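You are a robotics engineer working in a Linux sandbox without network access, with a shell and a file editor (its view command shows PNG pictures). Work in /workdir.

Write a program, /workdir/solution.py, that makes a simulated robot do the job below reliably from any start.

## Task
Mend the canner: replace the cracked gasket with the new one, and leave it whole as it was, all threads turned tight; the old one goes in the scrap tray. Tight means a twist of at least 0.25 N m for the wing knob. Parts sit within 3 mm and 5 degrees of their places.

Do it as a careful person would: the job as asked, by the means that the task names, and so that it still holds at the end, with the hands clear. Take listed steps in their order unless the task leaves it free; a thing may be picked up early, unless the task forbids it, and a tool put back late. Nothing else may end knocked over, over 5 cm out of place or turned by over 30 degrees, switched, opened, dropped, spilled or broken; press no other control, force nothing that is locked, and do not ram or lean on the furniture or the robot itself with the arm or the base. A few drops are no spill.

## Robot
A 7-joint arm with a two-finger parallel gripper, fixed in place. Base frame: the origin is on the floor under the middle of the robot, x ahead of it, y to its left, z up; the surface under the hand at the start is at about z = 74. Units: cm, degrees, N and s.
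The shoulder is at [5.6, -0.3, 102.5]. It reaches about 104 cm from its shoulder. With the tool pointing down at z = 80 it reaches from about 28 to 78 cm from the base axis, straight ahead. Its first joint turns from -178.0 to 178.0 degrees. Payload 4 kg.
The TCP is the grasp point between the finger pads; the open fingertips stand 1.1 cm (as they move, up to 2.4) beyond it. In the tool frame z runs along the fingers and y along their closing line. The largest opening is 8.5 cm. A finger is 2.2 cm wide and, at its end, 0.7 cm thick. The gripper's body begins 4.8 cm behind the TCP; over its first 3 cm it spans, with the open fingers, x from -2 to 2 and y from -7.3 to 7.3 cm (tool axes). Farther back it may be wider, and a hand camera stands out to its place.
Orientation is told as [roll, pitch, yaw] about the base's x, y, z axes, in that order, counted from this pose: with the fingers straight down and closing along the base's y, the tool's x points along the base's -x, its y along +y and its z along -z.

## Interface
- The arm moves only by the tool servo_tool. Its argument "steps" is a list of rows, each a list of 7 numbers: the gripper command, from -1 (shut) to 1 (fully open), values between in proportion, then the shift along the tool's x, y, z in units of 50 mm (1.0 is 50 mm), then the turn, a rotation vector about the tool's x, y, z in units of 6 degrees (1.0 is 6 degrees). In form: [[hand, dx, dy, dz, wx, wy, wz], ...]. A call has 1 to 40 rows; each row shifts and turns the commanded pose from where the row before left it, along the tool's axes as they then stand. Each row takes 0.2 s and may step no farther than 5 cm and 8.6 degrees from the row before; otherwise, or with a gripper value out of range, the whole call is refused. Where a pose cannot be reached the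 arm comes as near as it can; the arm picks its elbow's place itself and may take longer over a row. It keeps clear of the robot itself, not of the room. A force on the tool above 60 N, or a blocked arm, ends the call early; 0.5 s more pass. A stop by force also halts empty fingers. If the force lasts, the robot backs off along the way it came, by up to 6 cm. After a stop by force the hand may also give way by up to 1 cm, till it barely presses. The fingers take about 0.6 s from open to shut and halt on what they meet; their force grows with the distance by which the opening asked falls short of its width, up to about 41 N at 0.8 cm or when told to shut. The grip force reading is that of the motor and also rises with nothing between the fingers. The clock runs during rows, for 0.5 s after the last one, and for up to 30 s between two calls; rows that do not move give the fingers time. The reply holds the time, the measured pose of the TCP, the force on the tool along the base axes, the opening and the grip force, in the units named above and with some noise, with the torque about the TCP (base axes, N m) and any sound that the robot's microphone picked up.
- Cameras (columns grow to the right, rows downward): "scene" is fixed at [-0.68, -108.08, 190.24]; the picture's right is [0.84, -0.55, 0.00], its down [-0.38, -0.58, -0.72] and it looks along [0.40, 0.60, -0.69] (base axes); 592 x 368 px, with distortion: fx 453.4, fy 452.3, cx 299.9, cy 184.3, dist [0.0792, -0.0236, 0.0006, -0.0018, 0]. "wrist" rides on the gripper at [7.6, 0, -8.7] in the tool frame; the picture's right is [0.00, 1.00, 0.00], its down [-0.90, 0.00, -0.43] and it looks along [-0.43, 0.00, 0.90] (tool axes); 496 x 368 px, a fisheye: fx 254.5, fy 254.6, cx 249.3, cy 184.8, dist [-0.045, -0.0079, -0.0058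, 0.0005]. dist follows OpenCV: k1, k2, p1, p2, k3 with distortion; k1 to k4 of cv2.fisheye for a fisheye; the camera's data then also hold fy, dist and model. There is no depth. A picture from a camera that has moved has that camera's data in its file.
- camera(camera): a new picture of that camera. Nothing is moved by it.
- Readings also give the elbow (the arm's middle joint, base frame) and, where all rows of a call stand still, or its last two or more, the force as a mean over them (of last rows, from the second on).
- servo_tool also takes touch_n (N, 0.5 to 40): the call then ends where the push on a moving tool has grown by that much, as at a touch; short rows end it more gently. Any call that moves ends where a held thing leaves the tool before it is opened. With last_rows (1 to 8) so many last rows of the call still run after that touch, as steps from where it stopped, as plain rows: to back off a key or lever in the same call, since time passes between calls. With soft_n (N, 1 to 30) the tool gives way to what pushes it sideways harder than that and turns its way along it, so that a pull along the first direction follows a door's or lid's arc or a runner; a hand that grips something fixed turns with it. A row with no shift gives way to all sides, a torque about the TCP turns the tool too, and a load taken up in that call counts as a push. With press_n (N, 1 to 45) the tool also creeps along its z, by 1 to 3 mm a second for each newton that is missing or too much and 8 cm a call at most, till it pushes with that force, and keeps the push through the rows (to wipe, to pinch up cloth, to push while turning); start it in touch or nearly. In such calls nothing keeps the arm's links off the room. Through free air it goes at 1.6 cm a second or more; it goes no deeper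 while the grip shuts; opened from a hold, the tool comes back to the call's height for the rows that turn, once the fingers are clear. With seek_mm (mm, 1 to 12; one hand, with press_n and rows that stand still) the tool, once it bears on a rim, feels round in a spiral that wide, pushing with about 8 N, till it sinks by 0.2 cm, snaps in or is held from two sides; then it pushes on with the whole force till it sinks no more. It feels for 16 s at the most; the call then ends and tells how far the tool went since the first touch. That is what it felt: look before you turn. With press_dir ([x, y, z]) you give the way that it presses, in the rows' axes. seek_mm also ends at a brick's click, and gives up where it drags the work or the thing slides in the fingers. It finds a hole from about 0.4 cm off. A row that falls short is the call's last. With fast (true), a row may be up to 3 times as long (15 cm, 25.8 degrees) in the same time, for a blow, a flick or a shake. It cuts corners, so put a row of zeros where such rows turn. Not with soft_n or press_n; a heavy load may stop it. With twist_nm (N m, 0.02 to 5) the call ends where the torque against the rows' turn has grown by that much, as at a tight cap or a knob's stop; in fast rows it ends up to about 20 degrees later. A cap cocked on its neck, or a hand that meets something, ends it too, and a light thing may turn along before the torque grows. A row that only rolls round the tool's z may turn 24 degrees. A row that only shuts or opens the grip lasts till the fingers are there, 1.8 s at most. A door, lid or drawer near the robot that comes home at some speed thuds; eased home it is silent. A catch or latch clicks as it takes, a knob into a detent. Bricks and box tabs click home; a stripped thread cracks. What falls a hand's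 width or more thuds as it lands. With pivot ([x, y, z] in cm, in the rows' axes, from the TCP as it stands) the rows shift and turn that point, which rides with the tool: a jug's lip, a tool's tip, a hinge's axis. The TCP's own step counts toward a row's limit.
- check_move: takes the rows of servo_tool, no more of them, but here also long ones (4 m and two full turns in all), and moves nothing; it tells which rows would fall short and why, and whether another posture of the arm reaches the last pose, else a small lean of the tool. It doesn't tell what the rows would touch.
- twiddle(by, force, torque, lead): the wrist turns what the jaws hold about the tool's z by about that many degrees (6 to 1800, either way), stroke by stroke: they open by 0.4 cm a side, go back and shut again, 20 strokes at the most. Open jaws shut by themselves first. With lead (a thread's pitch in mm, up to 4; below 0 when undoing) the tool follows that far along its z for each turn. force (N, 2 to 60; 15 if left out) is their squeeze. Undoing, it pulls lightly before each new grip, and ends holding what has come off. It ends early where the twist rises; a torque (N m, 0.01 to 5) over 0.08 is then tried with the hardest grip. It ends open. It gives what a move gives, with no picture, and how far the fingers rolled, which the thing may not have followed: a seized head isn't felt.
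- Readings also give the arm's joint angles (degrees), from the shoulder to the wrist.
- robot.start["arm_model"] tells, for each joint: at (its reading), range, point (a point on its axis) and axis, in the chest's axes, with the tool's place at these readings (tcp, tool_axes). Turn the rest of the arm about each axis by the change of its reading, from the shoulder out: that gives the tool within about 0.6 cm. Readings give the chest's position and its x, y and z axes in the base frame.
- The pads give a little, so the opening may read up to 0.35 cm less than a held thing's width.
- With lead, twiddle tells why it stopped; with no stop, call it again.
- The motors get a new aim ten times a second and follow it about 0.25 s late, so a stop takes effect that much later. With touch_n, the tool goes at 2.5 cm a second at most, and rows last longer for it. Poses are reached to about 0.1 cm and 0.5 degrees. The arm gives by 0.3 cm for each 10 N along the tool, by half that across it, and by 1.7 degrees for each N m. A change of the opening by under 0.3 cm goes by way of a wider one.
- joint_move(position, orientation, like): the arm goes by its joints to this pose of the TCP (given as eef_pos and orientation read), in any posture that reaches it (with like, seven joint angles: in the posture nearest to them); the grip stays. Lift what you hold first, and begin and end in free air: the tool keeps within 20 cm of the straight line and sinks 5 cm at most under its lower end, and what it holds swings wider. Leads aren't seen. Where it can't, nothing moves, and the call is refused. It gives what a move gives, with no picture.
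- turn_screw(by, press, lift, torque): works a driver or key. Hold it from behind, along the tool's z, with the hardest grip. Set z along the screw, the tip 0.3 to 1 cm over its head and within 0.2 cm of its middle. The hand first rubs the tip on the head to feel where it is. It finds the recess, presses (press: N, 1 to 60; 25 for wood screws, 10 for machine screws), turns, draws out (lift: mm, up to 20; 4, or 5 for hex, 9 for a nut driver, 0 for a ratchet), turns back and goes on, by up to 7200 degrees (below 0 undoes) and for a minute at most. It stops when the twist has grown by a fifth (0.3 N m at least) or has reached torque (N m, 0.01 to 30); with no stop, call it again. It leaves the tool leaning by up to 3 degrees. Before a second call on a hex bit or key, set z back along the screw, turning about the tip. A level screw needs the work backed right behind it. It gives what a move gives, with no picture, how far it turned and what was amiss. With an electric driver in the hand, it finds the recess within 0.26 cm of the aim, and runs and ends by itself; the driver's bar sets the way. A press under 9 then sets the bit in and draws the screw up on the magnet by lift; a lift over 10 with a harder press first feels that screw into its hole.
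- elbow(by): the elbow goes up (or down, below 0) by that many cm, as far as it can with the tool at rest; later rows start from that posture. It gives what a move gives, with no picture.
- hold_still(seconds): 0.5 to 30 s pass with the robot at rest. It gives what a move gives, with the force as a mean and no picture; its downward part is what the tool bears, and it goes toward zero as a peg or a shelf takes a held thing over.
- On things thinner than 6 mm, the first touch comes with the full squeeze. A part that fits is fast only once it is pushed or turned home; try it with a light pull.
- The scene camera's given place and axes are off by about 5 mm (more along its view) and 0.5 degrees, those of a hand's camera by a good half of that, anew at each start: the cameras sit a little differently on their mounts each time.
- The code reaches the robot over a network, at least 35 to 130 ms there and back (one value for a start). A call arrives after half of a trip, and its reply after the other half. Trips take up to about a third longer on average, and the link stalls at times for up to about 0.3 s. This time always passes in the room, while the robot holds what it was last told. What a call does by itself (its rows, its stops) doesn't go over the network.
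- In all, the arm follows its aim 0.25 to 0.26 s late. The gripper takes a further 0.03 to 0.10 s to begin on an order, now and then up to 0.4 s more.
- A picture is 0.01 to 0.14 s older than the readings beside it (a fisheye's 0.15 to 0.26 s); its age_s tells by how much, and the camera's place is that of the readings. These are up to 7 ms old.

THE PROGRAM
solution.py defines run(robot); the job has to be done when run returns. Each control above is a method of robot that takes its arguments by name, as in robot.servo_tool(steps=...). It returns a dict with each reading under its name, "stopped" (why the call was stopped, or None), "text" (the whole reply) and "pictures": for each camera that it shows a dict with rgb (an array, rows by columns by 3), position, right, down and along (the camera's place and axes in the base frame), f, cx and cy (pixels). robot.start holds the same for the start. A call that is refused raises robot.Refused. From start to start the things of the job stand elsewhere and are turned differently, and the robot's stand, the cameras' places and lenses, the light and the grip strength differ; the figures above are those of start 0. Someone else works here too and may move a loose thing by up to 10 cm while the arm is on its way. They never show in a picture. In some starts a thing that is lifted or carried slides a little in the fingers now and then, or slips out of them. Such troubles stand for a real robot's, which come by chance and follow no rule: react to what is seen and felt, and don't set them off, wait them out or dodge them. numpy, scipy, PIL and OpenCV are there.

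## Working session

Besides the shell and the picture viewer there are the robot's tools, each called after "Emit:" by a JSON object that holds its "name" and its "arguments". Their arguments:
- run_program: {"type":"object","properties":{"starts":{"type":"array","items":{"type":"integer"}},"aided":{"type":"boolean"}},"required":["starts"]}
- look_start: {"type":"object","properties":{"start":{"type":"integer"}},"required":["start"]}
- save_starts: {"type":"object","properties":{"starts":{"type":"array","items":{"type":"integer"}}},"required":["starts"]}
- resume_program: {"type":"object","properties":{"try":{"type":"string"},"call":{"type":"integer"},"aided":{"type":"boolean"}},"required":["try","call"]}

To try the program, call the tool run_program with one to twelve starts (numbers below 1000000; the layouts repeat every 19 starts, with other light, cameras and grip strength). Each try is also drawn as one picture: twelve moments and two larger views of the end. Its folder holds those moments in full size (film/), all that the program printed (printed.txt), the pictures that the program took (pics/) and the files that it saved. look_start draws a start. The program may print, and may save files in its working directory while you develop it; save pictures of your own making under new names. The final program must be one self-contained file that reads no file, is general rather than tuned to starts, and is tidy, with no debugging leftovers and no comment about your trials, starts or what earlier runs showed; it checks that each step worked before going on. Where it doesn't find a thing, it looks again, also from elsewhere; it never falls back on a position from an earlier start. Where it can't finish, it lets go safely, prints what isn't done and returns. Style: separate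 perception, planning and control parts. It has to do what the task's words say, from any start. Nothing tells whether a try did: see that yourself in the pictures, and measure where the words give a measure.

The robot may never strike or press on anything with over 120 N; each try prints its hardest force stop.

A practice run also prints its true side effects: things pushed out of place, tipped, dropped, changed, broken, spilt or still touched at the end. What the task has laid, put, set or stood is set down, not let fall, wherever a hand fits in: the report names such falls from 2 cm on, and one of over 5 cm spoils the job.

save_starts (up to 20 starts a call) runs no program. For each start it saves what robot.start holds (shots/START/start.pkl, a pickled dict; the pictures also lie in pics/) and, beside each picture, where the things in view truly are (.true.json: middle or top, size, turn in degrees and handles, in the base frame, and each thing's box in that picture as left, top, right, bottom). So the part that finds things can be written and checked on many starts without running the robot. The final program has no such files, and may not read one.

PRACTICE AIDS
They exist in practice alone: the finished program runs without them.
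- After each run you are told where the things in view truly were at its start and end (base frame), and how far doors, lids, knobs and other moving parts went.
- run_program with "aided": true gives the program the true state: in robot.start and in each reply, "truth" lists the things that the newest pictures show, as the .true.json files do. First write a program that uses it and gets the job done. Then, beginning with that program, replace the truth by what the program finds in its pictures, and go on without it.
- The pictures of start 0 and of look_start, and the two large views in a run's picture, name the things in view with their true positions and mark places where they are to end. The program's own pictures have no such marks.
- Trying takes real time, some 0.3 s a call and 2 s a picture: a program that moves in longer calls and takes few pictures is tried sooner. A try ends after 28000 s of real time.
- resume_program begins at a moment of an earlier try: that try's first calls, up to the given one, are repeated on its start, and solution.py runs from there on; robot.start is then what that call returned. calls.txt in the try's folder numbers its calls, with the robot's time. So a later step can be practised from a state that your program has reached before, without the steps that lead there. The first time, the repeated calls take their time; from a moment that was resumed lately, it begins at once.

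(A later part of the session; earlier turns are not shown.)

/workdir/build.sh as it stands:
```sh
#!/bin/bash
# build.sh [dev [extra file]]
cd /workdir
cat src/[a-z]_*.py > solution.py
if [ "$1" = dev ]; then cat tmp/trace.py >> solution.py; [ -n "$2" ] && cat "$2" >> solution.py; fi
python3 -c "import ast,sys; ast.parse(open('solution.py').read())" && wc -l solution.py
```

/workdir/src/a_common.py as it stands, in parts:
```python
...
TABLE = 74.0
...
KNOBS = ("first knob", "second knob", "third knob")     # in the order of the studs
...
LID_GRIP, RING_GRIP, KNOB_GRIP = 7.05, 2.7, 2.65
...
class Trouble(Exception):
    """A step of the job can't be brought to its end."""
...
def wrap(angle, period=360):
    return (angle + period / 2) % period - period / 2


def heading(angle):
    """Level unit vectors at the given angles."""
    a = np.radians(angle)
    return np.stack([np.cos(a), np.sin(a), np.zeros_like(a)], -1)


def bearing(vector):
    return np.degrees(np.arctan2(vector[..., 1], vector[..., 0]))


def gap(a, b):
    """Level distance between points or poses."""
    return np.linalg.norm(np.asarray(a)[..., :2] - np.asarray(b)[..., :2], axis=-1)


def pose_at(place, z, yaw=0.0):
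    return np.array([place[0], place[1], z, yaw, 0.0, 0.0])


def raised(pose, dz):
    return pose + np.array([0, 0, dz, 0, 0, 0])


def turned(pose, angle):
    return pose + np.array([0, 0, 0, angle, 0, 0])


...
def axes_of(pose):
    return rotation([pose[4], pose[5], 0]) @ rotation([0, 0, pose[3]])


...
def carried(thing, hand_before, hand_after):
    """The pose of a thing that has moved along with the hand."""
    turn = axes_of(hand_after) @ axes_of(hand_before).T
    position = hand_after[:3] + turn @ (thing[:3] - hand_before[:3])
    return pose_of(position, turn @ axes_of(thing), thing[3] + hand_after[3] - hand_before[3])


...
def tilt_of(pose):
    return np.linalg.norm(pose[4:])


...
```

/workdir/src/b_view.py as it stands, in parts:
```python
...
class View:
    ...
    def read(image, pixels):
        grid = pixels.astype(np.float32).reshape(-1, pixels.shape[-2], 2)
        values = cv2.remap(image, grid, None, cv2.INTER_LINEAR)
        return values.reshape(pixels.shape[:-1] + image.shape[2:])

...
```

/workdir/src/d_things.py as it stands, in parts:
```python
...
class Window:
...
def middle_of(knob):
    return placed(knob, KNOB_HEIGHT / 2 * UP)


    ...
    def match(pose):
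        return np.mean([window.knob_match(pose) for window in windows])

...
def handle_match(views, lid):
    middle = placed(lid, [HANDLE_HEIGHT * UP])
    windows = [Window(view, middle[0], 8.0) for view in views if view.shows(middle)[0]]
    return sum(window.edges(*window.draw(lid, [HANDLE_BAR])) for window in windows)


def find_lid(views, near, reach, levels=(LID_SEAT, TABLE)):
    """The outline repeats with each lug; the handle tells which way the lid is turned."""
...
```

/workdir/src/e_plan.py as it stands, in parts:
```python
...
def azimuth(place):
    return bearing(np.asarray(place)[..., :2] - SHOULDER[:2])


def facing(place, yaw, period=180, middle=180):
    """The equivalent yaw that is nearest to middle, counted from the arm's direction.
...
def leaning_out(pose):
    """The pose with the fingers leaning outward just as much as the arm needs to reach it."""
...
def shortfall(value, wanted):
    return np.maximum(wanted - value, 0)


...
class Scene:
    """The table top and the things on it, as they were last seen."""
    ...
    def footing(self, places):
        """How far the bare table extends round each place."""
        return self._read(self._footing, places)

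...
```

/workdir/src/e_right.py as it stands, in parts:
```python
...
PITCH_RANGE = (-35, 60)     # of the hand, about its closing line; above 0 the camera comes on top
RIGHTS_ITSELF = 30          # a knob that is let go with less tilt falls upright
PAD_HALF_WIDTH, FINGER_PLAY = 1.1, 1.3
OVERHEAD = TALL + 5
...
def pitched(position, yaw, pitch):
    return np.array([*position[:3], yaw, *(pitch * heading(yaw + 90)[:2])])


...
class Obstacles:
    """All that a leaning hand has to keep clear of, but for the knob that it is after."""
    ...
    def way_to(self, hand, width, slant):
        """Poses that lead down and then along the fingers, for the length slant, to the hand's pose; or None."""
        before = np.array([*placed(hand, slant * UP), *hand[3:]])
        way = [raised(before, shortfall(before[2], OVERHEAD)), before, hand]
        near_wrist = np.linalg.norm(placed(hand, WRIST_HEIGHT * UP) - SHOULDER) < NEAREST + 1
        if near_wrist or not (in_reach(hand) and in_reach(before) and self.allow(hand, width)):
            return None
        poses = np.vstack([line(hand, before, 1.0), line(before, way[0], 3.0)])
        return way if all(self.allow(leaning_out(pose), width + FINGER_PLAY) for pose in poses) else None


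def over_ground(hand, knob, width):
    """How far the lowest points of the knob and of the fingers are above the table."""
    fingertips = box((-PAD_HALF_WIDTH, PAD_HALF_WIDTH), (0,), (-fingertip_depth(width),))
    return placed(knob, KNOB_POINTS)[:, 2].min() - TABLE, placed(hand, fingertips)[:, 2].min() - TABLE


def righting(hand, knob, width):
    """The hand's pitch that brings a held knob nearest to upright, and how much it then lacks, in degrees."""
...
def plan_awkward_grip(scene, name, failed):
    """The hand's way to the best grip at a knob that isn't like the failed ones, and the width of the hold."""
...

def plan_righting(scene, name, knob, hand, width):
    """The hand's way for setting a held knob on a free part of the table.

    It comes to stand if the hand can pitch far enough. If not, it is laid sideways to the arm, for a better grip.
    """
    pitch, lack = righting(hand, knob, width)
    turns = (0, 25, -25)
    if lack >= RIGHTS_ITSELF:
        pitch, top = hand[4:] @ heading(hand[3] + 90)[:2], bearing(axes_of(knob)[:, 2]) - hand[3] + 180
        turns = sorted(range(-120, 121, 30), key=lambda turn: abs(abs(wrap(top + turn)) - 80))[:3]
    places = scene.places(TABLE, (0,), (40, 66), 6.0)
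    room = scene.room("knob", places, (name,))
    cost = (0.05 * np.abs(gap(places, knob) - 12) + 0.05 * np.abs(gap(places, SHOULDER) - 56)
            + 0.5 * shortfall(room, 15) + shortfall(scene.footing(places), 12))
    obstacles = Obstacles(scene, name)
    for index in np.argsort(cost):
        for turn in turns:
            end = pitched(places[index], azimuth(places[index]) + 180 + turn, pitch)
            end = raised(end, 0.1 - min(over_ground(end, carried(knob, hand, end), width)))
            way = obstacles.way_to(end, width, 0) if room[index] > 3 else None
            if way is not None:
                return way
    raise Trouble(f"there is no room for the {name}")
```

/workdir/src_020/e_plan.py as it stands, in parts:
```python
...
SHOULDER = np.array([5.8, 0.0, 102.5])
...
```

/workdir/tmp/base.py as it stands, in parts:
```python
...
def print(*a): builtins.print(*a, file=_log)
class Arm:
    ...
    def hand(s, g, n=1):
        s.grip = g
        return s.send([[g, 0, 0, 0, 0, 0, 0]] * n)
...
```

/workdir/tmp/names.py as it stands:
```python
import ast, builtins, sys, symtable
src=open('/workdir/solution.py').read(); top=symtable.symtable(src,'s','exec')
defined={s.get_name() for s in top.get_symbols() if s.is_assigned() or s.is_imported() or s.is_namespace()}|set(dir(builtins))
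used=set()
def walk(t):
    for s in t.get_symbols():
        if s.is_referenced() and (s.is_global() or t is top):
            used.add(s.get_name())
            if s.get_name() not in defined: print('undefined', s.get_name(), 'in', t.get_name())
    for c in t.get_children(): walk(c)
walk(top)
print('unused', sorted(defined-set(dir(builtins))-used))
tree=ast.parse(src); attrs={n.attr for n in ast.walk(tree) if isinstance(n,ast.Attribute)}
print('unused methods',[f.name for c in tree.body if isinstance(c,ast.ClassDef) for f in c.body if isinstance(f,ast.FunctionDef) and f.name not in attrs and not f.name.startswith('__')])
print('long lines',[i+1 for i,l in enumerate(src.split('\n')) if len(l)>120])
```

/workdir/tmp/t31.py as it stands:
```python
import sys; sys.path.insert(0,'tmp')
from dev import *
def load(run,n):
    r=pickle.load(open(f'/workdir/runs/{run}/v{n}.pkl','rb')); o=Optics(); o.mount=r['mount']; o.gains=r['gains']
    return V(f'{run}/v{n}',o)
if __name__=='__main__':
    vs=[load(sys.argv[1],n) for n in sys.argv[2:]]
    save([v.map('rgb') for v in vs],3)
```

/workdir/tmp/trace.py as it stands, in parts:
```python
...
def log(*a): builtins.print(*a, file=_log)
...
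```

```bash
cd /workdir && ./build.sh && cat tmp/drops.py | head -30; cat tmp/base.py; cat > tmp/t55.py <<'E'
# cycle of plans for a knob lying at various places
from drops import *
for run, pot, knob, others in (('022_start43', [56.1,-4.8,87.5,-87,0,0], [44.18,-32.33,75.72,175.83,-123.19,7.79], [(70.3,14.8),(57.6,23.9)]),
                       ('022_start53', [53.93,21.02,87.5,-113.1,0,0], [27.82,29.25,75.71,71.15,42.51,114.61], [(70.5,3),(200,200)]),
                       ('022_start41', [59.74,-1.09,87.5,-36.89,0,0], [39.11,1.84,75.67,-64.2,52.58,-110.25], [(74,1),(200,200)])):
    st = pickle.load(open(sorted(glob.glob(f"/workdir/runs/{run}/state*.pkl"))[0], 'rb'))
    things = dict(st['things']); things['pot'] = np.array(pot, float); things['lid'] = raised(things['pot'], 1.2); name = KNOBS[2]
    for i in range(2): things[KNOBS[i]] = pose_at(others[i], TABLE)
    p = np.array(knob)
    print(run)
    for i in range(4):
        things[name] = p
        scene = Scene(st['maps'][1], st['maps'][0], things)
        t1 = time.time()
        way, width = plan_awkward_grip(scene, name, []); h = way[-1]
        print('    grip', h, f'wrist {h[3] - azimuth(h) - 180:.0f} pitch {h[4:] @ heading(h[3] + 90)[:2]:.0f} w {width:.2f} righting', np.array(righting(h, p, width)))
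        w = plan_righting(scene, name, p, h, width); e = w[-1]
        print('    put ', e, f'D {gap(e, SHOULDER):.0f} wrist {e[3] - azimuth(e) - 180:.0f}', leaning_out(w[0]), f'{time.time() - t1:.1f}s')
        p = carried(p, h, e)
        if tilt_of(p) < 30: break
E
cd tmp && timeout 300 python3 t55.py
```

```text
2040 solution.py
import sys, re; sys.path.insert(0,'/workdir/tmp')
from t31 import *
def arr(s): return np.array([float(x) for x in s.replace(',', ' ').split()])
def cases(runs='021'):
    out = []
    for f in sorted(glob.glob(f'/workdir/runs/{runs}_*/log.txt')):
        run = f.split('/')[-2]; pot = None; cur = None
        for l in open(f):
            l = l.strip()
            if l.startswith('< locate_canner'): pot = arr(l[l.index('[') + 1:-1])
            if l.startswith('> stud'): cur = None
            if l.startswith('DROPPED'):
                cur = dict(run=run, pot=pot, index=int(l.split()[1]), stud=arr(l[l.index('[') + 1:-1]), A=[], B=[], true=None); out.append(cur)
            if l.startswith('FALLEN'): cur['true'] = arr(l[l.index('[') + 1:l.index(']')])
            m = re.match(r'#\d+ v(\d+)', l)
            if m and cur is not None: cur['B' if cur['true'] is not None else 'A'].append(int(m.group(1)))
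    for c in out:
        v = load(c['run'], c['A'][0])
        ts = [t for n in c['A'] + c['B'] for t in pickle.load(open(f"/workdir/runs/{c['run']}/v{n}.pkl", 'rb'))['truth'] if t['name'] == 'wing knob' and gap(t['centre'], c['true']) < 0.3]
        c['t'] = ts[-1]
    return out
def crop(v, p, r=5, size=160):
    s = v.focal[0] / np.linalg.norm(p - v.place); z = size / (2 * r * s); c = v.project(np.array(p, float)) - r * s
    return cv2.warpAffine(v.map('rgb'), z * np.column_stack([np.eye(2), -c]), (size, size), flags=cv2.INTER_CUBIC), c, z
if __name__ == '__main__':
    cs = [c for c in cases() if not (c['true'][3] == 0 and c['true'][2] > 91)]
    ims = []
    for c in cs:
        print(c['run'], c['t']['centre'], c['t']['yaw'], c['t']['tilt'], c['t']['foot_top_z'], c['A'], c['B'])
        for n in (c['A'][1:2] + c['B'] + c['A'])[:4]:
import numpy as np, cv2, pickle, os, time
from scipy.spatial.transform import Rotation as Rot
R0 = np.diag([-1.0, 1.0, -1.0])
def rot_of(ori): return Rot.from_euler('xyz', ori, degrees=True).as_matrix() @ R0
def ori_of(R): return Rot.from_matrix(R @ R0.T).as_euler('xyz', degrees=True)
def rz(a): return Rot.from_euler('z', a, degrees=True).as_matrix()
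def ry(a): return Rot.from_euler('y', a, degrees=True).as_matrix()
def rx(a): return Rot.from_euler('x', a, degrees=True).as_matrix()
def az(p): return np.degrees(np.arctan2(p[1], p[0] - 6))
def wrap(a, m=360): return (a + m / 2) % m - m / 2
def u(a): return np.array([np.cos(np.radians(a)), np.sin(np.radians(a)), 0])
Z = np.array([0, 0, 1.0])
def brief(r):
    skip = ('text', 'truth', 'pictures', 'chest position', 'chest axes', 'elbow', "joints allow a turn about the tool's z of")
    ab = {'clock':'t','eef_pos':'p','orientation':'o','wrist_force':'F','mean force':'mF','ft_torque':'T','opening':'w','finger_force':'g'}
    return ' '.join(f'{ab.get(k,k)}={str(v).replace(", ",",")[:70]}' for k, v in r.items() if k not in skip + ('joint angles', 'stops so far', 'taken') and not k.startswith('stopped in') and v is not None)
import builtins
_log = open('log.txt', 'w', buffering=1)
def print(*a): builtins.print(*a, file=_log)
class Arm:
    def __init__(s, robot):
        s.r = robot; s.last = robot.start; s.grip = 1.0; s.n = 0
        if 'eef_pos' not in s.last: s.last = robot.hold_still(seconds=0.5)
        s.sync()
    def sync(s):
        s.cp = s.p; s.cR = s.R
    def call(s, name, **kw):
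        r = getattr(s.r, name)(**kw)
        if 'eef_pos' in r: s.last = r
        s.n += 1
        print(s.n, name[:5], *[f'{k}={v}' for k, v in kw.items() if k != 'steps'], brief(r))
        return r
    @property
    def p(s): return np.array(s.last['eef_pos'], float)
    @property
    def R(s): return rot_of(s.last['orientation'])
    @property
    def yaw(s):
        g = s.last['joint angles'][6] + 180 + az(s.p)
        M = s.cR @ R0.T
        y = np.degrees(np.arctan2(M[1, 0] - M[0, 1], M[0, 0] + M[1, 1]))
        return g + wrap(y - g)
    def send(s, rows, **kw):
        for i in range(0, len(rows), 40):
            part = [[float(x) for x in r] for r in rows[i:i + 40]]
            s.call('servo_tool', steps=part, **kw)
            if s.last['stopped']:
                s.sync(); break
            for r in part:
                s.cp = s.cp + s.cR @ np.array(r[1:4]) * 5
                s.cR = s.cR @ Rot.from_rotvec(np.array(r[4:]) * 6, degrees=True).as_matrix()
            if 'press_n' in kw or 'soft_n' in kw: s.sync()
        return s.last
    def rows(s, p1, yaw1, tilt1, grip, step=4.0, turn=8.0):
        p, R, yaw = s.cp, s.cR, s.yaw; out = []
        t0 = Rot.from_matrix(R @ (rz(yaw) @ R0).T).as_rotvec(degrees=True)
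        t1 = np.array(tilt1, float); p1 = np.array(p1, float)
        n = max(1, int(np.ceil(max(np.linalg.norm(p1 - p) / step, np.hypot(yaw1 - yaw, np.linalg.norm(t1 - t0)) / turn))))
        for i in range(1, n + 1):
            f = i / n
            Rn = Rot.from_rotvec(t0 + f * (t1 - t0), degrees=True).as_matrix() @ rz(yaw + f * (yaw1 - yaw)) @ R0
            out.append([grip, *(R.T @ (p1 - p) / n / 5), *(Rot.from_matrix(R.T @ Rn).as_rotvec(degrees=True) / 6)])
            R = Rn
        return out
    def go(s, p, yaw=None, tilt=(0, 0, 0), grip=None, step=4.0, turn=8.0, still=0, **kw):
        if grip is not None: s.grip = grip
        if yaw is None: yaw = s.yaw
        return s.send(s.rows(p, yaw, tilt, s.grip, step, turn) + [[s.grip, 0, 0, 0, 0, 0, 0]] * still, **kw)
    def settle(s, p, yaw, tol=0.08, tries=3):
        p = np.array(p, float); Rt = rz(yaw) @ R0
        for i in range(tries):
            e = p - s.p
            if np.linalg.norm(e) < tol: break
            s.send([[s.grip, *(s.R.T @ e * 0.7 / 5), 0, 0, 0]])
    def hand(s, g, n=1):
        s.grip = g
        return s.send([[g, 0, 0, 0, 0, 0, 0]] * n)
    def look(s, cam='wrist', name=None):
        r = s.call('camera', camera=cam)
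        if name: pickle.dump(dict(r, state=s.last), open(name + '.pkl', 'wb'))
        return r
def truth(r, name):
    return [x for x in r['truth'] if x['name'] == name]
def show(r):
    for t in r['truth']: print('   ', t['name'], t.get('centre'), t.get('yaw'), t.get('tilt'), t.get('size'), t.get('foot_top_z'))
def gw(w): return w / 8.5 * 2 - 1

def near(r, p):
    return min(truth(r, 'wing knob'), key=lambda t: np.linalg.norm(np.array(t['centre'])[:2] - p[:2]))
def pk(r, p):
    t = near(r, p); print('      knob', t['centre'], t['yaw'], t['tilt'], t['foot_top_z'], 'pot', truth(r, 'canner pot')[0]['centre'], truth(r, 'canner pot')[0]['yaw'])
def shifts(a, pts):
    R = a.cR; p = a.cp; rows = []
    for q in pts:
        rows.append([a.grip, *map(float, R.T @ (q - p) / 5), 0, 0, 0]); p = q
    return rows
def roll(a, deg, per=24):
    n = int(np.ceil(abs(deg) / per))
    return [[a.grip, 0, 0, 0, 0, 0, -deg / n / 6]] * n

def orbit(ang, yaw, d, hx=1.1, hy=0.75):
    """finger centre for which the nearest point of the finger lies at d in direction ang; ang runs with the arc length"""
    pts = []
    for k in range(4):
        c = np.array([hx * (1, -1, -1, 1)[k], hy * (1, 1, -1, -1)[k], 0])
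        pts += [c + d * u(90 * k + t) for t in np.linspace(0, 90, 10)]
    pts = np.array(pts) @ rz(yaw).T
    an = np.degrees(np.arctan2(pts[:, 1], pts[:, 0]))
    r = np.interp(ang, an, np.hypot(pts[:, 0], pts[:, 1]), period=360)
    return r * u(ang)

def flat(p): return np.array([p[0], p[1], 0.0])
def pick_yaw(want, period, lo, hi, p):
    """want modulo period, as near as can be to the middle of lo..hi (relative to azimuth)"""
    mid = az(p) + (lo + hi) / 2
    return mid + wrap(want - mid, period)
def spin(a, kp, y, ang, z, turns, d=1.55, per=12):
    n = int(round(abs(turns) * per)); sg = np.sign(turns)
    pts = [kp + (z + 0.15 * turns * i / n) * Z + orbit(ang + 360 * turns * i / n, y, d) for i in range(1, n + 1)]
    a.send(shifts(a, pts))
def knob_off(a, k, park, tag, probe):
    kp = flat(k['centre']); y = pick_yaw(k['yaw'], 180, 30, 210, kp)
    a.go(kp + 102 * Z, y, grip=gw(3.8))
    a.go(kp + 96 * Z, y); a.settle(kp + 96 * Z, y); a.look(name=tag + 'a')
    a.go(kp + 92.3 * Z, y, step=1)
    a.hand(-1)
    a.send(roll(a, 90, 15)); pk(a.last, kp)
    a.hand(gw(3.6))
    a.go(kp + 96 * Z); a.grip = -1
    a.send(roll(a, -90))
    kp = flat(near(a.last, kp)['centre'])
    ang = y + 67 + 110; z = 93.9
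    a.go(kp + 96.0 * Z + orbit(ang, y, 1.55))
    a.go(kp + z * Z + orbit(ang, y, 1.55), step=1)
    turns = 5.75 - (67 - 36) / 360
    spin(a, kp, y, ang, z, turns); pk(a.last, kp)
    a.go(a.cp + 2.5 * Z)
    k = near(a.last, kp); kp = flat(k['centre']); y = pick_yaw(k['yaw'], 180, 10, 190, kp)
    a.go(kp + 97 * Z, y, grip=gw(3.8)); a.settle(kp + 97 * Z, y); a.look(name=tag + 'b')
    z = k['centre'][2] + 1.25
    a.go(kp + z * Z, y, step=1); a.settle(kp + z * Z, y, tries=1)
    a.hand(-1)
    if probe:
        for i in range(6):
            a.go(a.cp + 0.4 * Z, step=0.2, still=2); pk(a.last, kp)
            a.go(a.cp - 0.38 * Z, step=0.2)
            a.send(roll(a, 40, 20)); pk(a.last, kp)
    else:
        a.go(a.cp + 0.2 * Z); a.send(roll(a, 160, 20)); pk(a.last, kp)
    a.go(a.cp + 0.5 * Z, step=0.2, still=2); pk(a.last, kp)
    if a.last['mean force'][2] < -3: raise ValueError
    park_knob(a, kp, park, tag)
def park_knob(a, kp, park, tag):
    a.go(a.cp + 3.5 * Z, step=1.5); a.look(name=tag + 'c')
    y = 270
    a.go(kp + 104 * Z)
    a.go(park + 104 * Z, y)
    a.go(park + 78.5 * Z, y)
    a.go(park + 76 * Z, y, step=0.4, touch_n=2); pk(a.last, park)
    a.hand(gw(3.8))
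    a.go(park + 81 * Z); a.look(name=tag + 'd'); pk(a.last, park)
    a.go(park + 88 * Z, grip=1, still=1); a.look(name=tag + 'e')
    a.go(park + 104 * Z)
022_start43
    grip [ 44.26 -31.16  75.99  86.69  -0.     0.  ] wrist -54 pitch 0 w 4.93 righting [-35.   96.3]
    put  [ 54.   -29.    76.09  58.97   0.     0.  ] D 56 wrist -90 [ 54.   -29.   107.    58.97   0.     0.  ] 0.5s
    grip [ 54.   -29.    76.09  58.97  -0.     0.  ] wrist -90 pitch 0 w 4.93 righting [-35.   96.3]
    put  [ 60.   -29.    76.09  61.85   0.     0.  ] D 61 wrist -90 [ 60.   -29.   107.    61.85   0.     0.  ] 0.5s
    grip [ 60.   -29.    76.09  61.85  -0.     0.  ] wrist -90 pitch 0 w 4.93 righting [-35.   96.3]
    put  [ 52.   -29.    76.09  57.88   0.     0.  ] D 55 wrist -90 [ 52.   -29.   107.    57.88   0.     0.  ] 0.5s
    grip [ 52.   -29.    76.09  57.88  -0.     0.  ] wrist -90 pitch 0 w 4.93 righting [-35.   96.3]
    put  [ 60.   -29.    76.09  61.85   0.     0.  ] D 61 wrist -90 [ 60.   -29.   107.    61.85   0.     0.  ] 0.5s
022_start53
    grip [ 29.4   28.66  75.99 158.85  -0.    -0.  ] wrist -72 pitch 0 w 4.94 righting [60.   62.24]
    put  [ 64.   -17.    76.09  73.72   0.     0.  ] D 61 wrist -90 [ 64.   -17.   107.    73.72   0.     0.  ] 0.5s
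    grip [ 64.14 -16.52  76.09 253.72   0.    -0.  ] wrist 90 pitch 0 w 4.94 righting [-35.    93.93]
    put  [ 62.   -21.    76.09 249.51   0.     0.  ] D 60 wrist 90 [ 62.   -21.   107.   249.51   0.     0.  ] 0.5s
    grip [ 62.   -21.    76.09 249.51   0.    -0.  ] wrist 90 pitch 0 w 4.94 righting [-35.    93.93]
    put  [ 64.   -17.    76.09 253.72   0.     0.  ] D 61 wrist 90 [ 64.   -17.   107.   253.72   0.     0.  ] 0.5s
    grip [ 64.   -17.    76.09 253.72   0.    -0.  ] wrist 90 pitch 0 w 4.94 righting [-35.    93.93]
    put  [ 62.   -21.    76.09 249.51   0.     0.  ] D 60 wrist 90 [ 62.   -21.   107.   249.51   0.     0.  ] 0.5s
022_start41
    grip [37.21  0.77 75.97 40.34 -0.    0.  ] wrist -141 pitch 0 w 5.06 righting [60.   63.72]
    put  [ 64.    31.    76.07 298.04   0.     0.  ] D 66 wrist 90 [ 64.    31.   107.   298.04   2.59  -4.85] 0.5s
    grip [ 64.26  30.55  76.09 283.04   0.     0.  ] wrist 75 pitch 0 w 4.92 righting [60.   62.15]
    put  [ 60.    37.    76.09 124.32   0.     0.  ] D 66 wrist -90 [ 60.    37.   107.   124.32   2.82  -4.13] 0.4s
    grip [ 59.91  37.13  76.37 124.32  28.91  19.73] wrist -90 pitch -35 w 4.92 righting [60.   27.15]
    put  [ 64.    31.    76.11 208.04  28.21 -52.96] D 66 wrist 0 [ 64.    31.   107.   208.04  28.21 -52.96] 0.4s
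```

```bash
cd /workdir && python3 - <<'E'
s = open('src/e_right.py').read()
i = s.index('def plan_righting')
s = s[:i] + '''def plan_righting(scene, name, knob, hand, width):
    """The hand's way for setting a held knob on a free part of the table.

    It comes to stand if the hand can pitch far enough. If not, it is laid where the hand can lean to a better grip.
    """
    obstacles = Obstacles(scene, name)
    pitch, lack = righting(hand, knob, width)
    stands = lack < RIGHTS_ITSELF
    if not stands:
        pitch = hand[4:] @ heading(hand[3] + 90)[:2]

    def invites_better_grip(laid):
        yaw = facing(laid, bearing(axes_of(laid)[:, 2]) + 180, 360)
        better = pitched(pose_at(middle_of(laid), TABLE + KNOB_GRIP), yaw, PITCH_RANGE[0])
        return abs(yaw - azimuth(laid) - 180) < 100 and obstacles.way_to(better, width, 4.5) is not None

    places = scene.places(TABLE, (0,), (40, 66), 6.0, spacing=3)
    room = scene.room("knob", places, (name,))
    cost = 0.05 * gap(places, knob) + shortfall(room, 9) + shortfall(scene.footing(places), 12)
    for place in places[room > 3][np.argsort(cost[room > 3])]:
        for turn in (0, 25, -25) if stands else (0, 45, -45, 90, -90, 120, -120):
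            end = pitched(place, azimuth(place) + 180 + turn, pitch)
            end = raised(end, 0.1 - min(over_ground(end, carried(knob, hand, end), width)))
            way = obstacles.way_to(end, width, 0)
            if way is not None and (stands or invites_better_grip(carried(knob, hand, end))):
                return way
    raise Trouble(f"there is no room for the {name}")
'''
s = s.replace('RIGHTS_ITSELF = 30 ', 'RIGHTS_ITSELF = 43 ')
open('src/e_right.py', 'w').write(s)
E
./build.sh && cd tmp && sed -i 's/tilt_of(p) < 30/tilt_of(p) < 43/' t55.py && timeout 300 python3 t55.py; (timeout 500 python3 t54.py 0 > o0 & timeout 500 python3 t54.py 1 > o1; wait; cat o0 o1)
```

```text
2044 solution.py
022_start43
    grip [ 44.18 -30.25  76.25 281.69 -34.27  -7.09] wrist 140 pitch -35 w 5.06 righting [60.  31.8]
    put  [ 49.   -28.    76.71 172.05  -8.3  -59.42] D 51 wrist 25 [ 49.   -28.   107.   172.05  -8.3  -59.42] 0.5s
022_start53
    grip [ 29.4   28.66  75.99 158.85  -0.    -0.  ] wrist -72 pitch 0 w 4.94 righting [60.   62.24]
    put  [ 34.    32.    76.09 228.61   0.     0.  ] D 43 wrist 0 [ 34.    32.   107.   228.61   0.     0.  ] 0.5s
    grip [ 33.88  31.85  76.37 228.61 -26.26  23.14] wrist 0 pitch -35 w 4.93 righting [60.   27.25]
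    put  [ 61.   -10.    76.09 169.73 -10.7  -59.04] D 56 wrist 0 [ 61.   -10.   107.   169.73 -10.7  -59.04] 0.4s
022_start41
    grip [37.21  0.77 75.97 40.34 -0.    0.  ] wrist -141 pitch 0 w 5.06 righting [60.   63.72]
    put  [ 43.   -19.    76.07 197.94   0.     0.  ] D 42 wrist 45 [ 43.   -19.   107.   197.94   0.     0.  ] 0.5s
    grip [ 42.35 -19.19  76.37 182.94  -1.8   34.95] wrist 31 pitch -35 w 4.92 righting [60.   27.15]
    put  [ 49.   -25.    76.11 174.94  -5.29 -59.77] D 50 wrist 25 [ 49.   -25.   107.   174.94  -5.29 -59.77] 0.4s
start41 [ 61.5 -12.   90.7  90. ] found [  62.61  -12.53   90.8  -136.65  -35.    -81.5 ] 3.7s
    grip [ 61.49 -13.24  91.88 111.19  11.19   4.34] wrist -55 pitch -12 w 4.28 slant 5 righting [-35.    79.81] 0.7s turn -135
    put  [ 52.   -25.    76.38 196.58  -3.42  11.5 ] D 53 wrist 45 0.0s
start43 [51.8  5.6 90.7 90. ] found [50.99  6.71 90.8  20.6  66.26 56.57] 3.7s
    grip [ 51.58   6.04  92.02 129.45  -0.    -0.  ] wrist -58 pitch 0 w 4.79 slant 4 righting [60.   27.21] 0.6s turn 90
    put  [ 58.    20.    76.04 200.96  21.47 -56.03] D 56 wrist 0 0.0s
start44 [57.2 36.  91.9  0. ] found [ 57.13  36.02  90.57 101.14   0.     0.  ] 3.7s
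    grip [ 57.62  36.12  92.57 191.14   0.    -0.  ] wrist -24 pitch 0 w 4.92 slant 4 righting [-0.  0.] 0.6s turn 90
    put  [ 64.    26.    76.09 204.07   0.     0.  ] D 64 wrist 0 0.0s
start44 [ 36.8  31.2  90.6 117. ] found [ 35.9   30.39  91.22 134.34 -85.65  80.15] 4.1s
    grip [ 36.42  30.93  91.59 228.07   0.    -0.  ] wrist 3 pitch 0 w 4.93 slant 4 righting [60.   62.22] 0.5s turn 90
    put  [ 61.    23.    76.09 112.62   0.     0.  ] D 60 wrist -90 0.1s
start45 [ 43.7 -30.7  75.1  90. ] found [ 43.22 -29.53  75.2   42.86  82.04  33.84] 3.7s
    grip [ 44.15 -31.79  76.3  112.88  23.03   9.72] wrist -27 pitch -25 w 4.79 slant 5 righting [60.    3.78] 0.5s turn 90
    put  [ 52.   -22.    76.71 179.54  -0.49 -60.  ] D 51 wrist 25 0.0s
start48 [77.8  5.8 75.4  0. ] found [  77.69    5.87   74.   -137.45    0.      0.  ] 3.8s
    grip [ 77.01   6.61  75.99 132.55  -0.    -0.  ] wrist -53 pitch 0 w 4.92 slant 4 righting [-0.  0.] 0.6s turn -90
    put  [ 70.     8.    76.09 187.1    0.     0.  ] D 65 wrist 0 0.0s
start48 [ 50.5 -22.9  91.4  37. ] found [  49.78  -23.22   90.33 -118.93  -20.68   31.65] 3.7s
    grip [ 50.89 -22.43  92.77 217.     0.    -0.  ] wrist 63 pitch 0 w 2.41 slant 4 righting [37.74  2.35] 0.6s turn -30
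    put  [ 64.    11.    76.91 190.7    7.01 -37.08] D 59 wrist 0 0.0s
start53 [75.5 19.6 75.1 90. ] found [74.65 20.73 75.2  12.66 75.03 47.85] 3.7s
    grip [ 74.2   16.84  76.47 272.16  44.97   1.7 ] wrist 78 pitch 45 w 1.59 slant 4 righting [-35.   31.5] 0.5s turn -120
    put  [ 58.   -16.    78.76 187.96  -4.85  34.66] D 55 wrist 25 0.0s
start53 [ 39.7  35.3  75.  121. ] found [ 40.06  36.33  75.78 -19.73 116.17 -44.48] 3.6s
    grip [ 39.65  35.25  75.99 248.36   0.    -0.  ] wrist 22 pitch 0 w 4.94 slant 4 righting [-35.   100.47] 0.5s turn -90
    put  [ 34.    32.    76.09 108.61   0.     0.  ] D 43 wrist -120 0.1s
start55 [68.8  3.5 91.9  0. ] found [68.9   3.57 90.57 68.41  0.    0.  ] 3.6s
    grip [ 68.9    3.57  92.89 218.41   0.    -0.  ] wrist 35 pitch 0 w 2.38 slant 4 righting [-0.  0.] 0.5s turn 150
    put  [ 67.    17.    76.42 195.52   0.     0.  ] D 64 wrist 0 0.0s
start55 [ 64.8 -19.4  91.9   0. ] found [ 64.98 -19.29  90.57  49.89   0.     0.  ] 3.5s
    grip [ 65.36 -19.62  92.57 139.89  -0.    -0.  ] wrist -22 pitch 0 w 4.92 slant 4 righting [-0.  0.] 0.5s turn 90
    put  [ 43.   -25.    76.09 146.1    0.     0.  ] D 45 wrist 0 0.0s
start56 [54.6 15.  75.1 90. ] found [ 54.37  13.66  75.2  197.68 -87.91   9.69] 3.5s
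    grip [ 54.63  16.1   76.31 264.4  -24.88   2.44] wrist 66 pitch -25 w 4.70 slant 5 righting [60.    3.51] 0.5s turn 90
    put  [ 67.    17.    76.71 170.52  -9.88 -59.18] D 64 wrist -25 0.0s
start43 [ 49.3 -15.8  91.4  38. ] found [  49.73  -16.42   90.36 -127.22  -34.28  -19.19] 3.7s
    grip [ 49.9  -15.4   92.3  242.88   0.    -0.  ] wrist 82 pitch 0 w 2.66 slant 4 righting [24.37 31.82] 0.8s turn 15
    put  [ 43.   -25.    76.9  146.1  -13.59 -20.23] D 45 wrist 0 0.0s
start44 [40.1 51.7 91.9  0. ] found [ 40.    51.74  90.58 123.8    0.     0.  ] 3.6s
    grip [ 40.    51.74  92.9  273.8    0.     0.  ] wrist 37 pitch 0 w 2.38 slant 4 righting [-0.  0.] 0.5s turn 150
    put  [ 64.    26.    76.42 204.07   0.     0.  ] D 64 wrist 0 0.0s
start45 [ 62.8 -26.4  75.1  90. ] found [  63.98  -27.27   75.2  -147.49  -52.66  -72.57] 3.7s
    grip [ 61.46 -25.44  76.22 143.9  -26.51 -36.36] wrist -12 pitch 45 w 4.76 slant 4 righting [-35.     9.66] 0.5s turn -90
    put  [ 52.   -22.    77.55 179.54   0.28  35.  ] D 51 wrist 25 0.0s
start46 [65.6 10.5 75.4  0. ] found [ 65.46  10.51  74.   159.05   0.     0.  ] 2.9s
    TROUBLE the hand can't get at the second knob 2.0s
start48 [46.3 -1.9 91.4 36. ] found [45.78 -1.15 90.28 97.87 28.41 20.4 ] 3.7s
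    grip [ 46.51  -2.23  92.77 122.9   -0.    -0.  ] wrist -54 pitch 0 w 2.41 slant 4 righting [34.94  1.59] 0.6s turn 30
    put  [ 55.    14.    76.91 195.88   9.56 -33.61] D 51 wrist 0 0.0s
start54 [ 53.  -25.   75.1  90. ] found [ 53.16 -23.65  75.2   16.58  89.69  -7.  ] 3.7s
    grip [ 52.97 -26.11  76.3   85.55  24.92  -1.94] wrist -65 pitch -25 w 4.76 slant 5 righting [60.    4.96] 0.5s turn 90
    put  [ 61.   -22.    76.76 158.27 -22.21 -55.74] D 59 wrist 0 0.0s
start55 [47.  -4.4 91.9  0. ] found [47.08 -4.31 90.55 54.41  0.    0.  ] 3.7s
    grip [ 47.49  -4.6   92.54 144.41  -0.    -0.  ] wrist -29 pitch 0 w 4.92 slant 4 righting [-0.  0.] 0.5s turn 90
    put  [ 40.   -22.    76.09 147.25   0.     0.  ] D 41 wrist 0 0.0s
start56 [ 65.2 -12.4  90.7 113. ] found [  66.08  -13.31   91.27 -140.67  -78.61  -84.9 ] 3.6s
    grip [ 65.92 -13.08  91.59 140.64  -0.    -0.  ] wrist -27 pitch 0 w 4.94 slant 4 righting [-35.   118.61] 0.5s turn -90
    put  [ 67.    20.    76.09 108.1    0.     0.  ] D 64 wrist -90 0.1s
start56 [ 47.9 -10.1  90.7  90. ] found [ 46.52  -9.88  90.85 101.78  14.45  91.34] 3.5s
    grip [ 47.99 -10.33  91.64 200.07   0.    -0.  ] wrist 34 pitch 0 w 4.66 slant 4 righting [60.   42.72] 0.6s turn 120
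    put  [ 67.    17.    76.36 170.52  -9.88 -59.18] D 64 wrist -25 0.0s
```

```bash
cd /workdir && python3 - <<'E'
def sub(path, old, new):
    s = open(path).read(); assert s.count(old) == 1, (path, old, s.count(old)); open(path, 'w').write(s.replace(old, new))
sub('src/e_right.py', "way = [raised(before, shortfall(before[2], OVERHEAD)), before, hand]", "way = [leaning_out(raised(before, shortfall(before[2], OVERHEAD))), before, hand]")
E
./build.sh; cat tmp/t31.py; grep -n "> locate lid\|#[0-9]* v[0-9]\|< locate \|Dropped" runs/020_start50/log.txt | sed -n '1,200p' | cut -c1-120 | grep -A6 Dropped | head -40
```

```text
2044 solution.py
import sys; sys.path.insert(0,'tmp')
from dev import *
def load(run,n):
    r=pickle.load(open(f'/workdir/runs/{run}/v{n}.pkl','rb')); o=Optics(); o.mount=r['mount']; o.gains=r['gains']
    return V(f'{run}/v{n}',o)
if __name__=='__main__':
    vs=[load(sys.argv[1],n) for n in sys.argv[2:]]
    save([v.map('rgb') for v in vs],3)
595:  ! lift: Dropped 
599:  > locate lid
601:    #269 v48  
606:  < locate [54.35,-12.87,88.7,33.88,0.,0.]
615:  > locate lid
617:    #274 v49  
622:  < locate [54.38,-12.86,88.7,153.86,0.,0.]
```

```bash
cd /workdir && cat tmp/dev.py; cat > tmp/t56.py <<'E'
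# find_lid on saved views, with the prior yaw deliberately wrong
from drops import *
import collections
stats = collections.Counter()
for f in sorted(glob.glob('/workdir/runs/020_*/log.txt'))[int(sys.argv[1])::2]:
    run = f.split('/')[-2]; cur = None; groups = []
    for l in open(f):
        l = l.strip()
        if l.startswith('> locate lid'): cur = []
        m = re.match(r'#\d+ v(\d+)', l)
        if m and cur is not None: cur.append(int(m.group(1)))
        if l.startswith('< locate ') and cur is not None:
            if len(cur) <= 2: groups.append(cur)
            cur = None
    for g in [g for g in groups if len(g) == 1] + [g for g in groups if len(g) == 2][2:4]:
        vs = [load(run, n) for n in g]
        t = [t for t in pickle.load(open(f'/workdir/runs/{run}/v{g[0]}.pkl', 'rb'))['truth'] if t['name'] == 'canner lid'][0]
        c = np.array(t['centre'], float) - 1.5 * heading(t['yaw'] + 90.0)
        near = pose_at(c + 0.7, t['foot_top_z'][0], t['yaw'] + 10)
        t0 = time.time(); p = find_lid(vs, near, 2)
        if p is None: print(run, g, 'None'); continue
        hm = [handle_match(vs, turned(p, a)) for a in (0, 120, -120)]
        print(run, g, 'err', np.round(p[:2] - c[:2], 2), 'z', round(p[2], 2), t['foot_top_z'][0], 'yaw', round(wrap(p[3] - t['yaw']), 1), 'tilt', round(tilt_of(p), 1), t.get('tilt'), np.round(hm, 2), f'{time.time() - t0:.1f}s')
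E
cd tmp; (timeout 500 python3 t56.py 0 > o0 2>&1 & timeout 500 python3 t56.py 1 > o1 2>&1; wait; cat o0 o1)
```

```text
import sys, glob, pickle, json, os, time
import numpy as np
np.set_printoptions(precision=2, suppress=True, linewidth=200)
G = {}
for f in sorted(glob.glob('/workdir/src/[a-e]_*.py')): exec(compile(open(f).read(), f, 'exec'), G)
globals().update({k: v for k, v in G.items() if not k.startswith('__')})
def hand_of(s):
    R = Rotation.from_euler('xyz', s['orientation'], degrees=True).as_matrix()
    return pose_of(s['eef_pos'], R, 180)
def V(path, optics):
    r = pickle.load(open(f'/workdir/runs/{path}.pkl', 'rb'))
    pic = r['pictures']['wrist']
    if 'state' in r: h, w = hand_of(r['state']), r['state']['opening']
    else: h, w = hand_from_pic(pic), 8.5
    v = View(pic, optics, h, w); v.truth = r.get('truth', []); return v
def hand_from_pic(pic):
    A = np.array([pic['right'], pic['down'], pic['along']]); T = np.array([[0, 1, 0], [-0.9032, 0, -0.4293], [-0.4293, 0, 0.9032]])
    R = Rotation.from_matrix(A.T @ T).as_matrix()
    return pose_of(np.array(pic['position']) - R @ [7.6, 0, -8.7], R @ TOOL_DOWN, 180)
def tr(v, name):
    return [np.array([*t['centre'], t['yaw']]) for t in v.truth if t['name'] == name]
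def save(ims, cols, path='/workdir/tmp/a.png', sc=1):
    ims = [np.clip(i if i.ndim == 3 else np.dstack([i * 255] * 3), 0, 255).astype(np.uint8) for i in ims]
    h = max(i.shape[0] for i in ims); w = max(i.shape[1] for i in ims)
    ims = [cv2.copyMakeBorder(i, 0, h - i.shape[0], 0, w - i.shape[1], 0) for i in ims]
    while len(ims) % cols: ims.append(ims[0] * 0)
    im = np.vstack([np.hstack(ims[i:i + cols]) for i in range(0, len(ims), cols)])
    if sc != 1: im = cv2.resize(im, None, fx=sc, fy=sc, interpolation=cv2.INTER_AREA if sc < 1 else cv2.INTER_CUBIC)
    cv2.imwrite(path, im[:, :, ::-1])
def classes(v):
    im = np.dstack([v.map('red') * 255 + v.map('yellow') * 230 + v.map('metal') * 170, v.map('yellow') * 230 + v.map('metal') * 170 + v.map('dark') * 60, v.map('blue') * 220 + v.map('metal') * 170])
    return im * (0.4 + 0.6 * v.clear[..., None])
def outlined(v):
    im = v.map('rgb').copy(); e = cv2.morphologyEx(v.clear, cv2.MORPH_GRADIENT, np.ones((2, 2))) > 0; im[e] = (0, 255, 0); return im
020_start38 [41] err [-0.12 -0.09] z 74.0 74.0 yaw 0.2 tilt 0.0 0 [ 0.25 -0.06 -0.05] 0.5s
020_start38 [61] err [-0.12 -0.08] z 74.0 74.0 yaw 0.2 tilt 0.0 0 [ 0.26 -0.07 -0.07] 0.5s
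020_start38 [11, 12] err [-0.08 -0.04] z 88.7 88.7 yaw 0.3 tilt 0.0 0 [ 0.65 -0.07 -0.15] 0.5s
020_start38 [19, 20] err [-0.06 -0.05] z 88.7 88.7 yaw 0.2 tilt 0.0 0 [ 0.65 -0.08 -0.14] 0.5s
020_start43 [41] err [0.03 0.2 ] z 74.0 74.0 yaw -0.3 tilt 0.0 0 [ 0.24 -0.04 -0.09] 0.5s
020_start43 [57] err [0.06 0.19] z 74.0 74.0 yaw -0.4 tilt 0.0 0 [ 0.25 -0.06 -0.07] 0.5s
020_start43 [11, 12] err [0.05 0.08] z 88.7 88.7 yaw -0.2 tilt 0.0 0 [ 0.66 -0.13 -0.1 ] 0.5s
020_start43 [19, 20] err [0.05 0.1 ] z 88.7 88.7 yaw -0.2 tilt 0.0 0 [ 0.66 -0.14 -0.12] 0.5s
020_start45 [41] err [ 0.06 -0.09] z 74.0 74.0 yaw 0.2 tilt 0.0 0 [ 0.34 -0.03 -0.04] 0.5s
020_start45 [57] err [ 0.05 -0.09] z 74.0 74.0 yaw 0.1 tilt 0.0 0 [ 0.34 -0.04 -0.04] 0.5s
020_start45 [11, 12] err [-0.01 -0.1 ] z 88.7 88.7 yaw -0.1 tilt 0.0 0 [ 0.47 -0.07 -0.11] 0.5s
020_start45 [19, 20] err [-0.02 -0.09] z 88.7 88.7 yaw -0.1 tilt 0.0 0 [ 0.44 -0.08 -0.11] 0.5s
020_start47 [41] err [0.04 0.07] z 74.0 74.0 yaw 0.2 tilt 0.0 0 [ 0.24 -0.08 -0.04] 0.5s
020_start47 [57] err [0.06 0.05] z 74.0 74.0 yaw 0.2 tilt 0.0 0 [ 0.24 -0.08 -0.05] 0.5s
020_start47 [11, 12] err [0.05 0.03] z 88.7 88.7 yaw 0.4 tilt 0.0 0 [ 0.62 -0.06 -0.07] 0.5s
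020_start47 [19, 20] err [0.05 0.05] z 88.7 88.7 yaw 0.4 tilt 0.0 0 [ 0.62 -0.06 -0.08] 0.5s
020_start49 [41] err [0.12 0.1 ] z 74.0 74.0 yaw 0.7 tilt 0.0 0 [ 0.26 -0.07 -0.09] 0.5s
020_start49 [57] err [0.11 0.09] z 74.0 74.0 yaw 0.7 tilt 0.0 0 [ 0.24 -0.09 -0.09] 0.5s
020_start49 [11, 12] err [0.05 0.02] z 88.7 88.7 yaw 0.7 tilt 0.0 0 [ 0.62 -0.14 -0.09] 0.5s
020_start49 [19, 20] err [0.03 0.  ] z 88.7 88.7 yaw 0.7 tilt 0.0 0 [ 0.61 -0.13 -0.12] 0.5s
020_start51 [41] err [-0.2   0.05] z 74.0 74.0 yaw 0.4 tilt 0.0 0 [ 0.25 -0.06 -0.1 ] 0.5s
020_start51 [57] err [-0.18  0.04] z 74.0 74.0 yaw 0.5 tilt 0.0 0 [ 0.25 -0.05 -0.1 ] 0.5s
020_start51 [11, 12] err [-0.16  0.08] z 88.7 88.7 yaw 0.0 tilt 0.0 0 [ 0.63 -0.08 -0.12] 0.5s
020_start51 [19, 20] err [-0.14  0.1 ] z 88.7 88.7 yaw -0.0 tilt 0.0 0 [ 0.63 -0.07 -0.11] 0.6s
020_start41 [11, 12] err [-0.13  0.02] z 88.7 88.7 yaw -0.0 tilt 0.0 0 [ 0.46 -0.11 -0.13] 0.5s
020_start41 [19, 20] err [-0.13  0.  ] z 88.7 88.7 yaw -0.1 tilt 0.0 0 [ 0.44 -0.06 -0.1 ] 0.5s
020_start44 [49] err [-0.16  0.04] z 74.0 74.0 yaw -0.3 tilt 0.0 0 [ 0.24 -0.09 -0.07] 0.5s
020_start44 [68] err [-0.12  0.06] z 74.0 74.0 yaw -0.2 tilt 0.0 0 [ 0.24 -0.09 -0.06] 0.5s
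020_start44 [11, 12] err [-0.12 -0.01] z 88.7 88.7 yaw -0.2 tilt 0.0 0 [ 0.37 -0.12 -0.19] 0.5s
020_start44 [19, 20] err [-0.12 -0.03] z 88.7 88.7 yaw -0.3 tilt 0.0 0 [ 0.37 -0.13 -0.18] 0.5s
020_start46 [41] err [-0.19  0.04] z 74.0 74.0 yaw -0.1 tilt 0.0 0 [ 0.25 -0.1  -0.1 ] 0.5s
020_start46 [57] err [-0.2   0.03] z 74.0 74.0 yaw -0.1 tilt 0.0 0 [ 0.25 -0.08 -0.08] 0.5s
020_start46 [11, 12] err [-0.1  -0.01] z 88.7 88.7 yaw -0.1 tilt 0.0 0 [ 0.64 -0.08 -0.11] 0.5s
020_start46 [19, 20] err [-0.1  -0.02] z 88.7 88.7 yaw 0.0 tilt 0.0 0 [ 0.65 -0.07 -0.11] 0.5s
020_start48 [41] err [-0.05  0.11] z 74.0 74.0 yaw 0.3 tilt 0.0 0 [ 0.23 -0.08 -0.07] 0.5s
020_start48 [57] err [-0.06  0.12] z 74.0 74.0 yaw 0.3 tilt 0.0 0 [ 0.24 -0.07 -0.05] 0.5s
020_start48 [60] err [-0.11  0.05] z 74.0 74.0 yaw 0.4 tilt 0.0 0 [ 0.24 -0.08 -0.07] 0.5s
020_start48 [11, 12] err [-0.12 -0.  ] z 88.7 88.7 yaw 0.1 tilt 0.0 0 [ 0.65 -0.07 -0.07] 0.5s
020_start48 [19, 20] err [-0.12  0.02] z 88.7 88.7 yaw -0.0 tilt 0.0 0 [ 0.66 -0.1  -0.1 ] 0.5s
020_start50 [48] err [0.05 0.03] z 88.7 88.7 yaw -0.1 tilt 0.0 0 [ 0.16 -0.12 -0.15] 0.5s
020_start50 [49] err [0.07 0.04] z 88.7 88.7 yaw -0.1 tilt 0.0 0 [ 0.19 -0.13 -0.17] 0.5s
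020_start50 [50] err [0.07 0.03] z 88.7 88.7 yaw -0.1 tilt 0.0 0 [ 0.17 -0.11 -0.18] 0.5s
020_start50 [51] err [0.07 0.06] z 88.7 88.7 yaw -0.2 tilt 0.0 0 [ 0.18 -0.11 -0.21] 0.5s
020_start50 [11, 12] err [0.02 0.06] z 88.7 88.7 yaw -0.6 tilt 0.0 0 [ 0.6  -0.07 -0.09] 0.5s
020_start50 [19, 20] err [0.   0.05] z 88.7 88.7 yaw -0.6 tilt 0.0 0 [ 0.6  -0.07 -0.1 ] 0.5s
020_start52 [44] err [-0.02  0.04] z 88.7 88.7 yaw -0.3 tilt 0.0 0 [ 0.18 -0.07 -0.17] 0.5s
020_start52 [45] err [-0.01  0.07] z 88.7 88.7 yaw -0.3 tilt 0.0 0 [ 0.22 -0.05 -0.13] 0.5s
020_start52 [47] err [-0.04  0.14] z 74.0 74.0 yaw -0.3 tilt 0.0 0 [ 0.19 -0.07 -0.05] 0.5s
020_start52 [63] err [-0.03  0.13] z 74.0 74.0 yaw -0.3 tilt 0.0 0 [ 0.2  -0.05 -0.03] 0.5s
020_start52 [11, 12] err [0.06 0.06] z 88.7 88.7 yaw -0.2 tilt 0.0 0 [ 0.38 -0.08 -0.08] 0.5s
020_start52 [19, 20] err [0.05 0.1 ] z 88.7 88.7 yaw -0.3 tilt 0.0 0 [ 0.39 -0.07 -0.1 ] 0.5s
```

```bash
cd /workdir && ./build.sh dev && python3 tmp/names.py
```

```text
2144 solution.py
unused ['_', 'filled', 'os']
unused methods []
long lines [2054, 2063, 2076, 2094, 2095, 2102, 2108, 2112, 2114, 2132, 2133]
```

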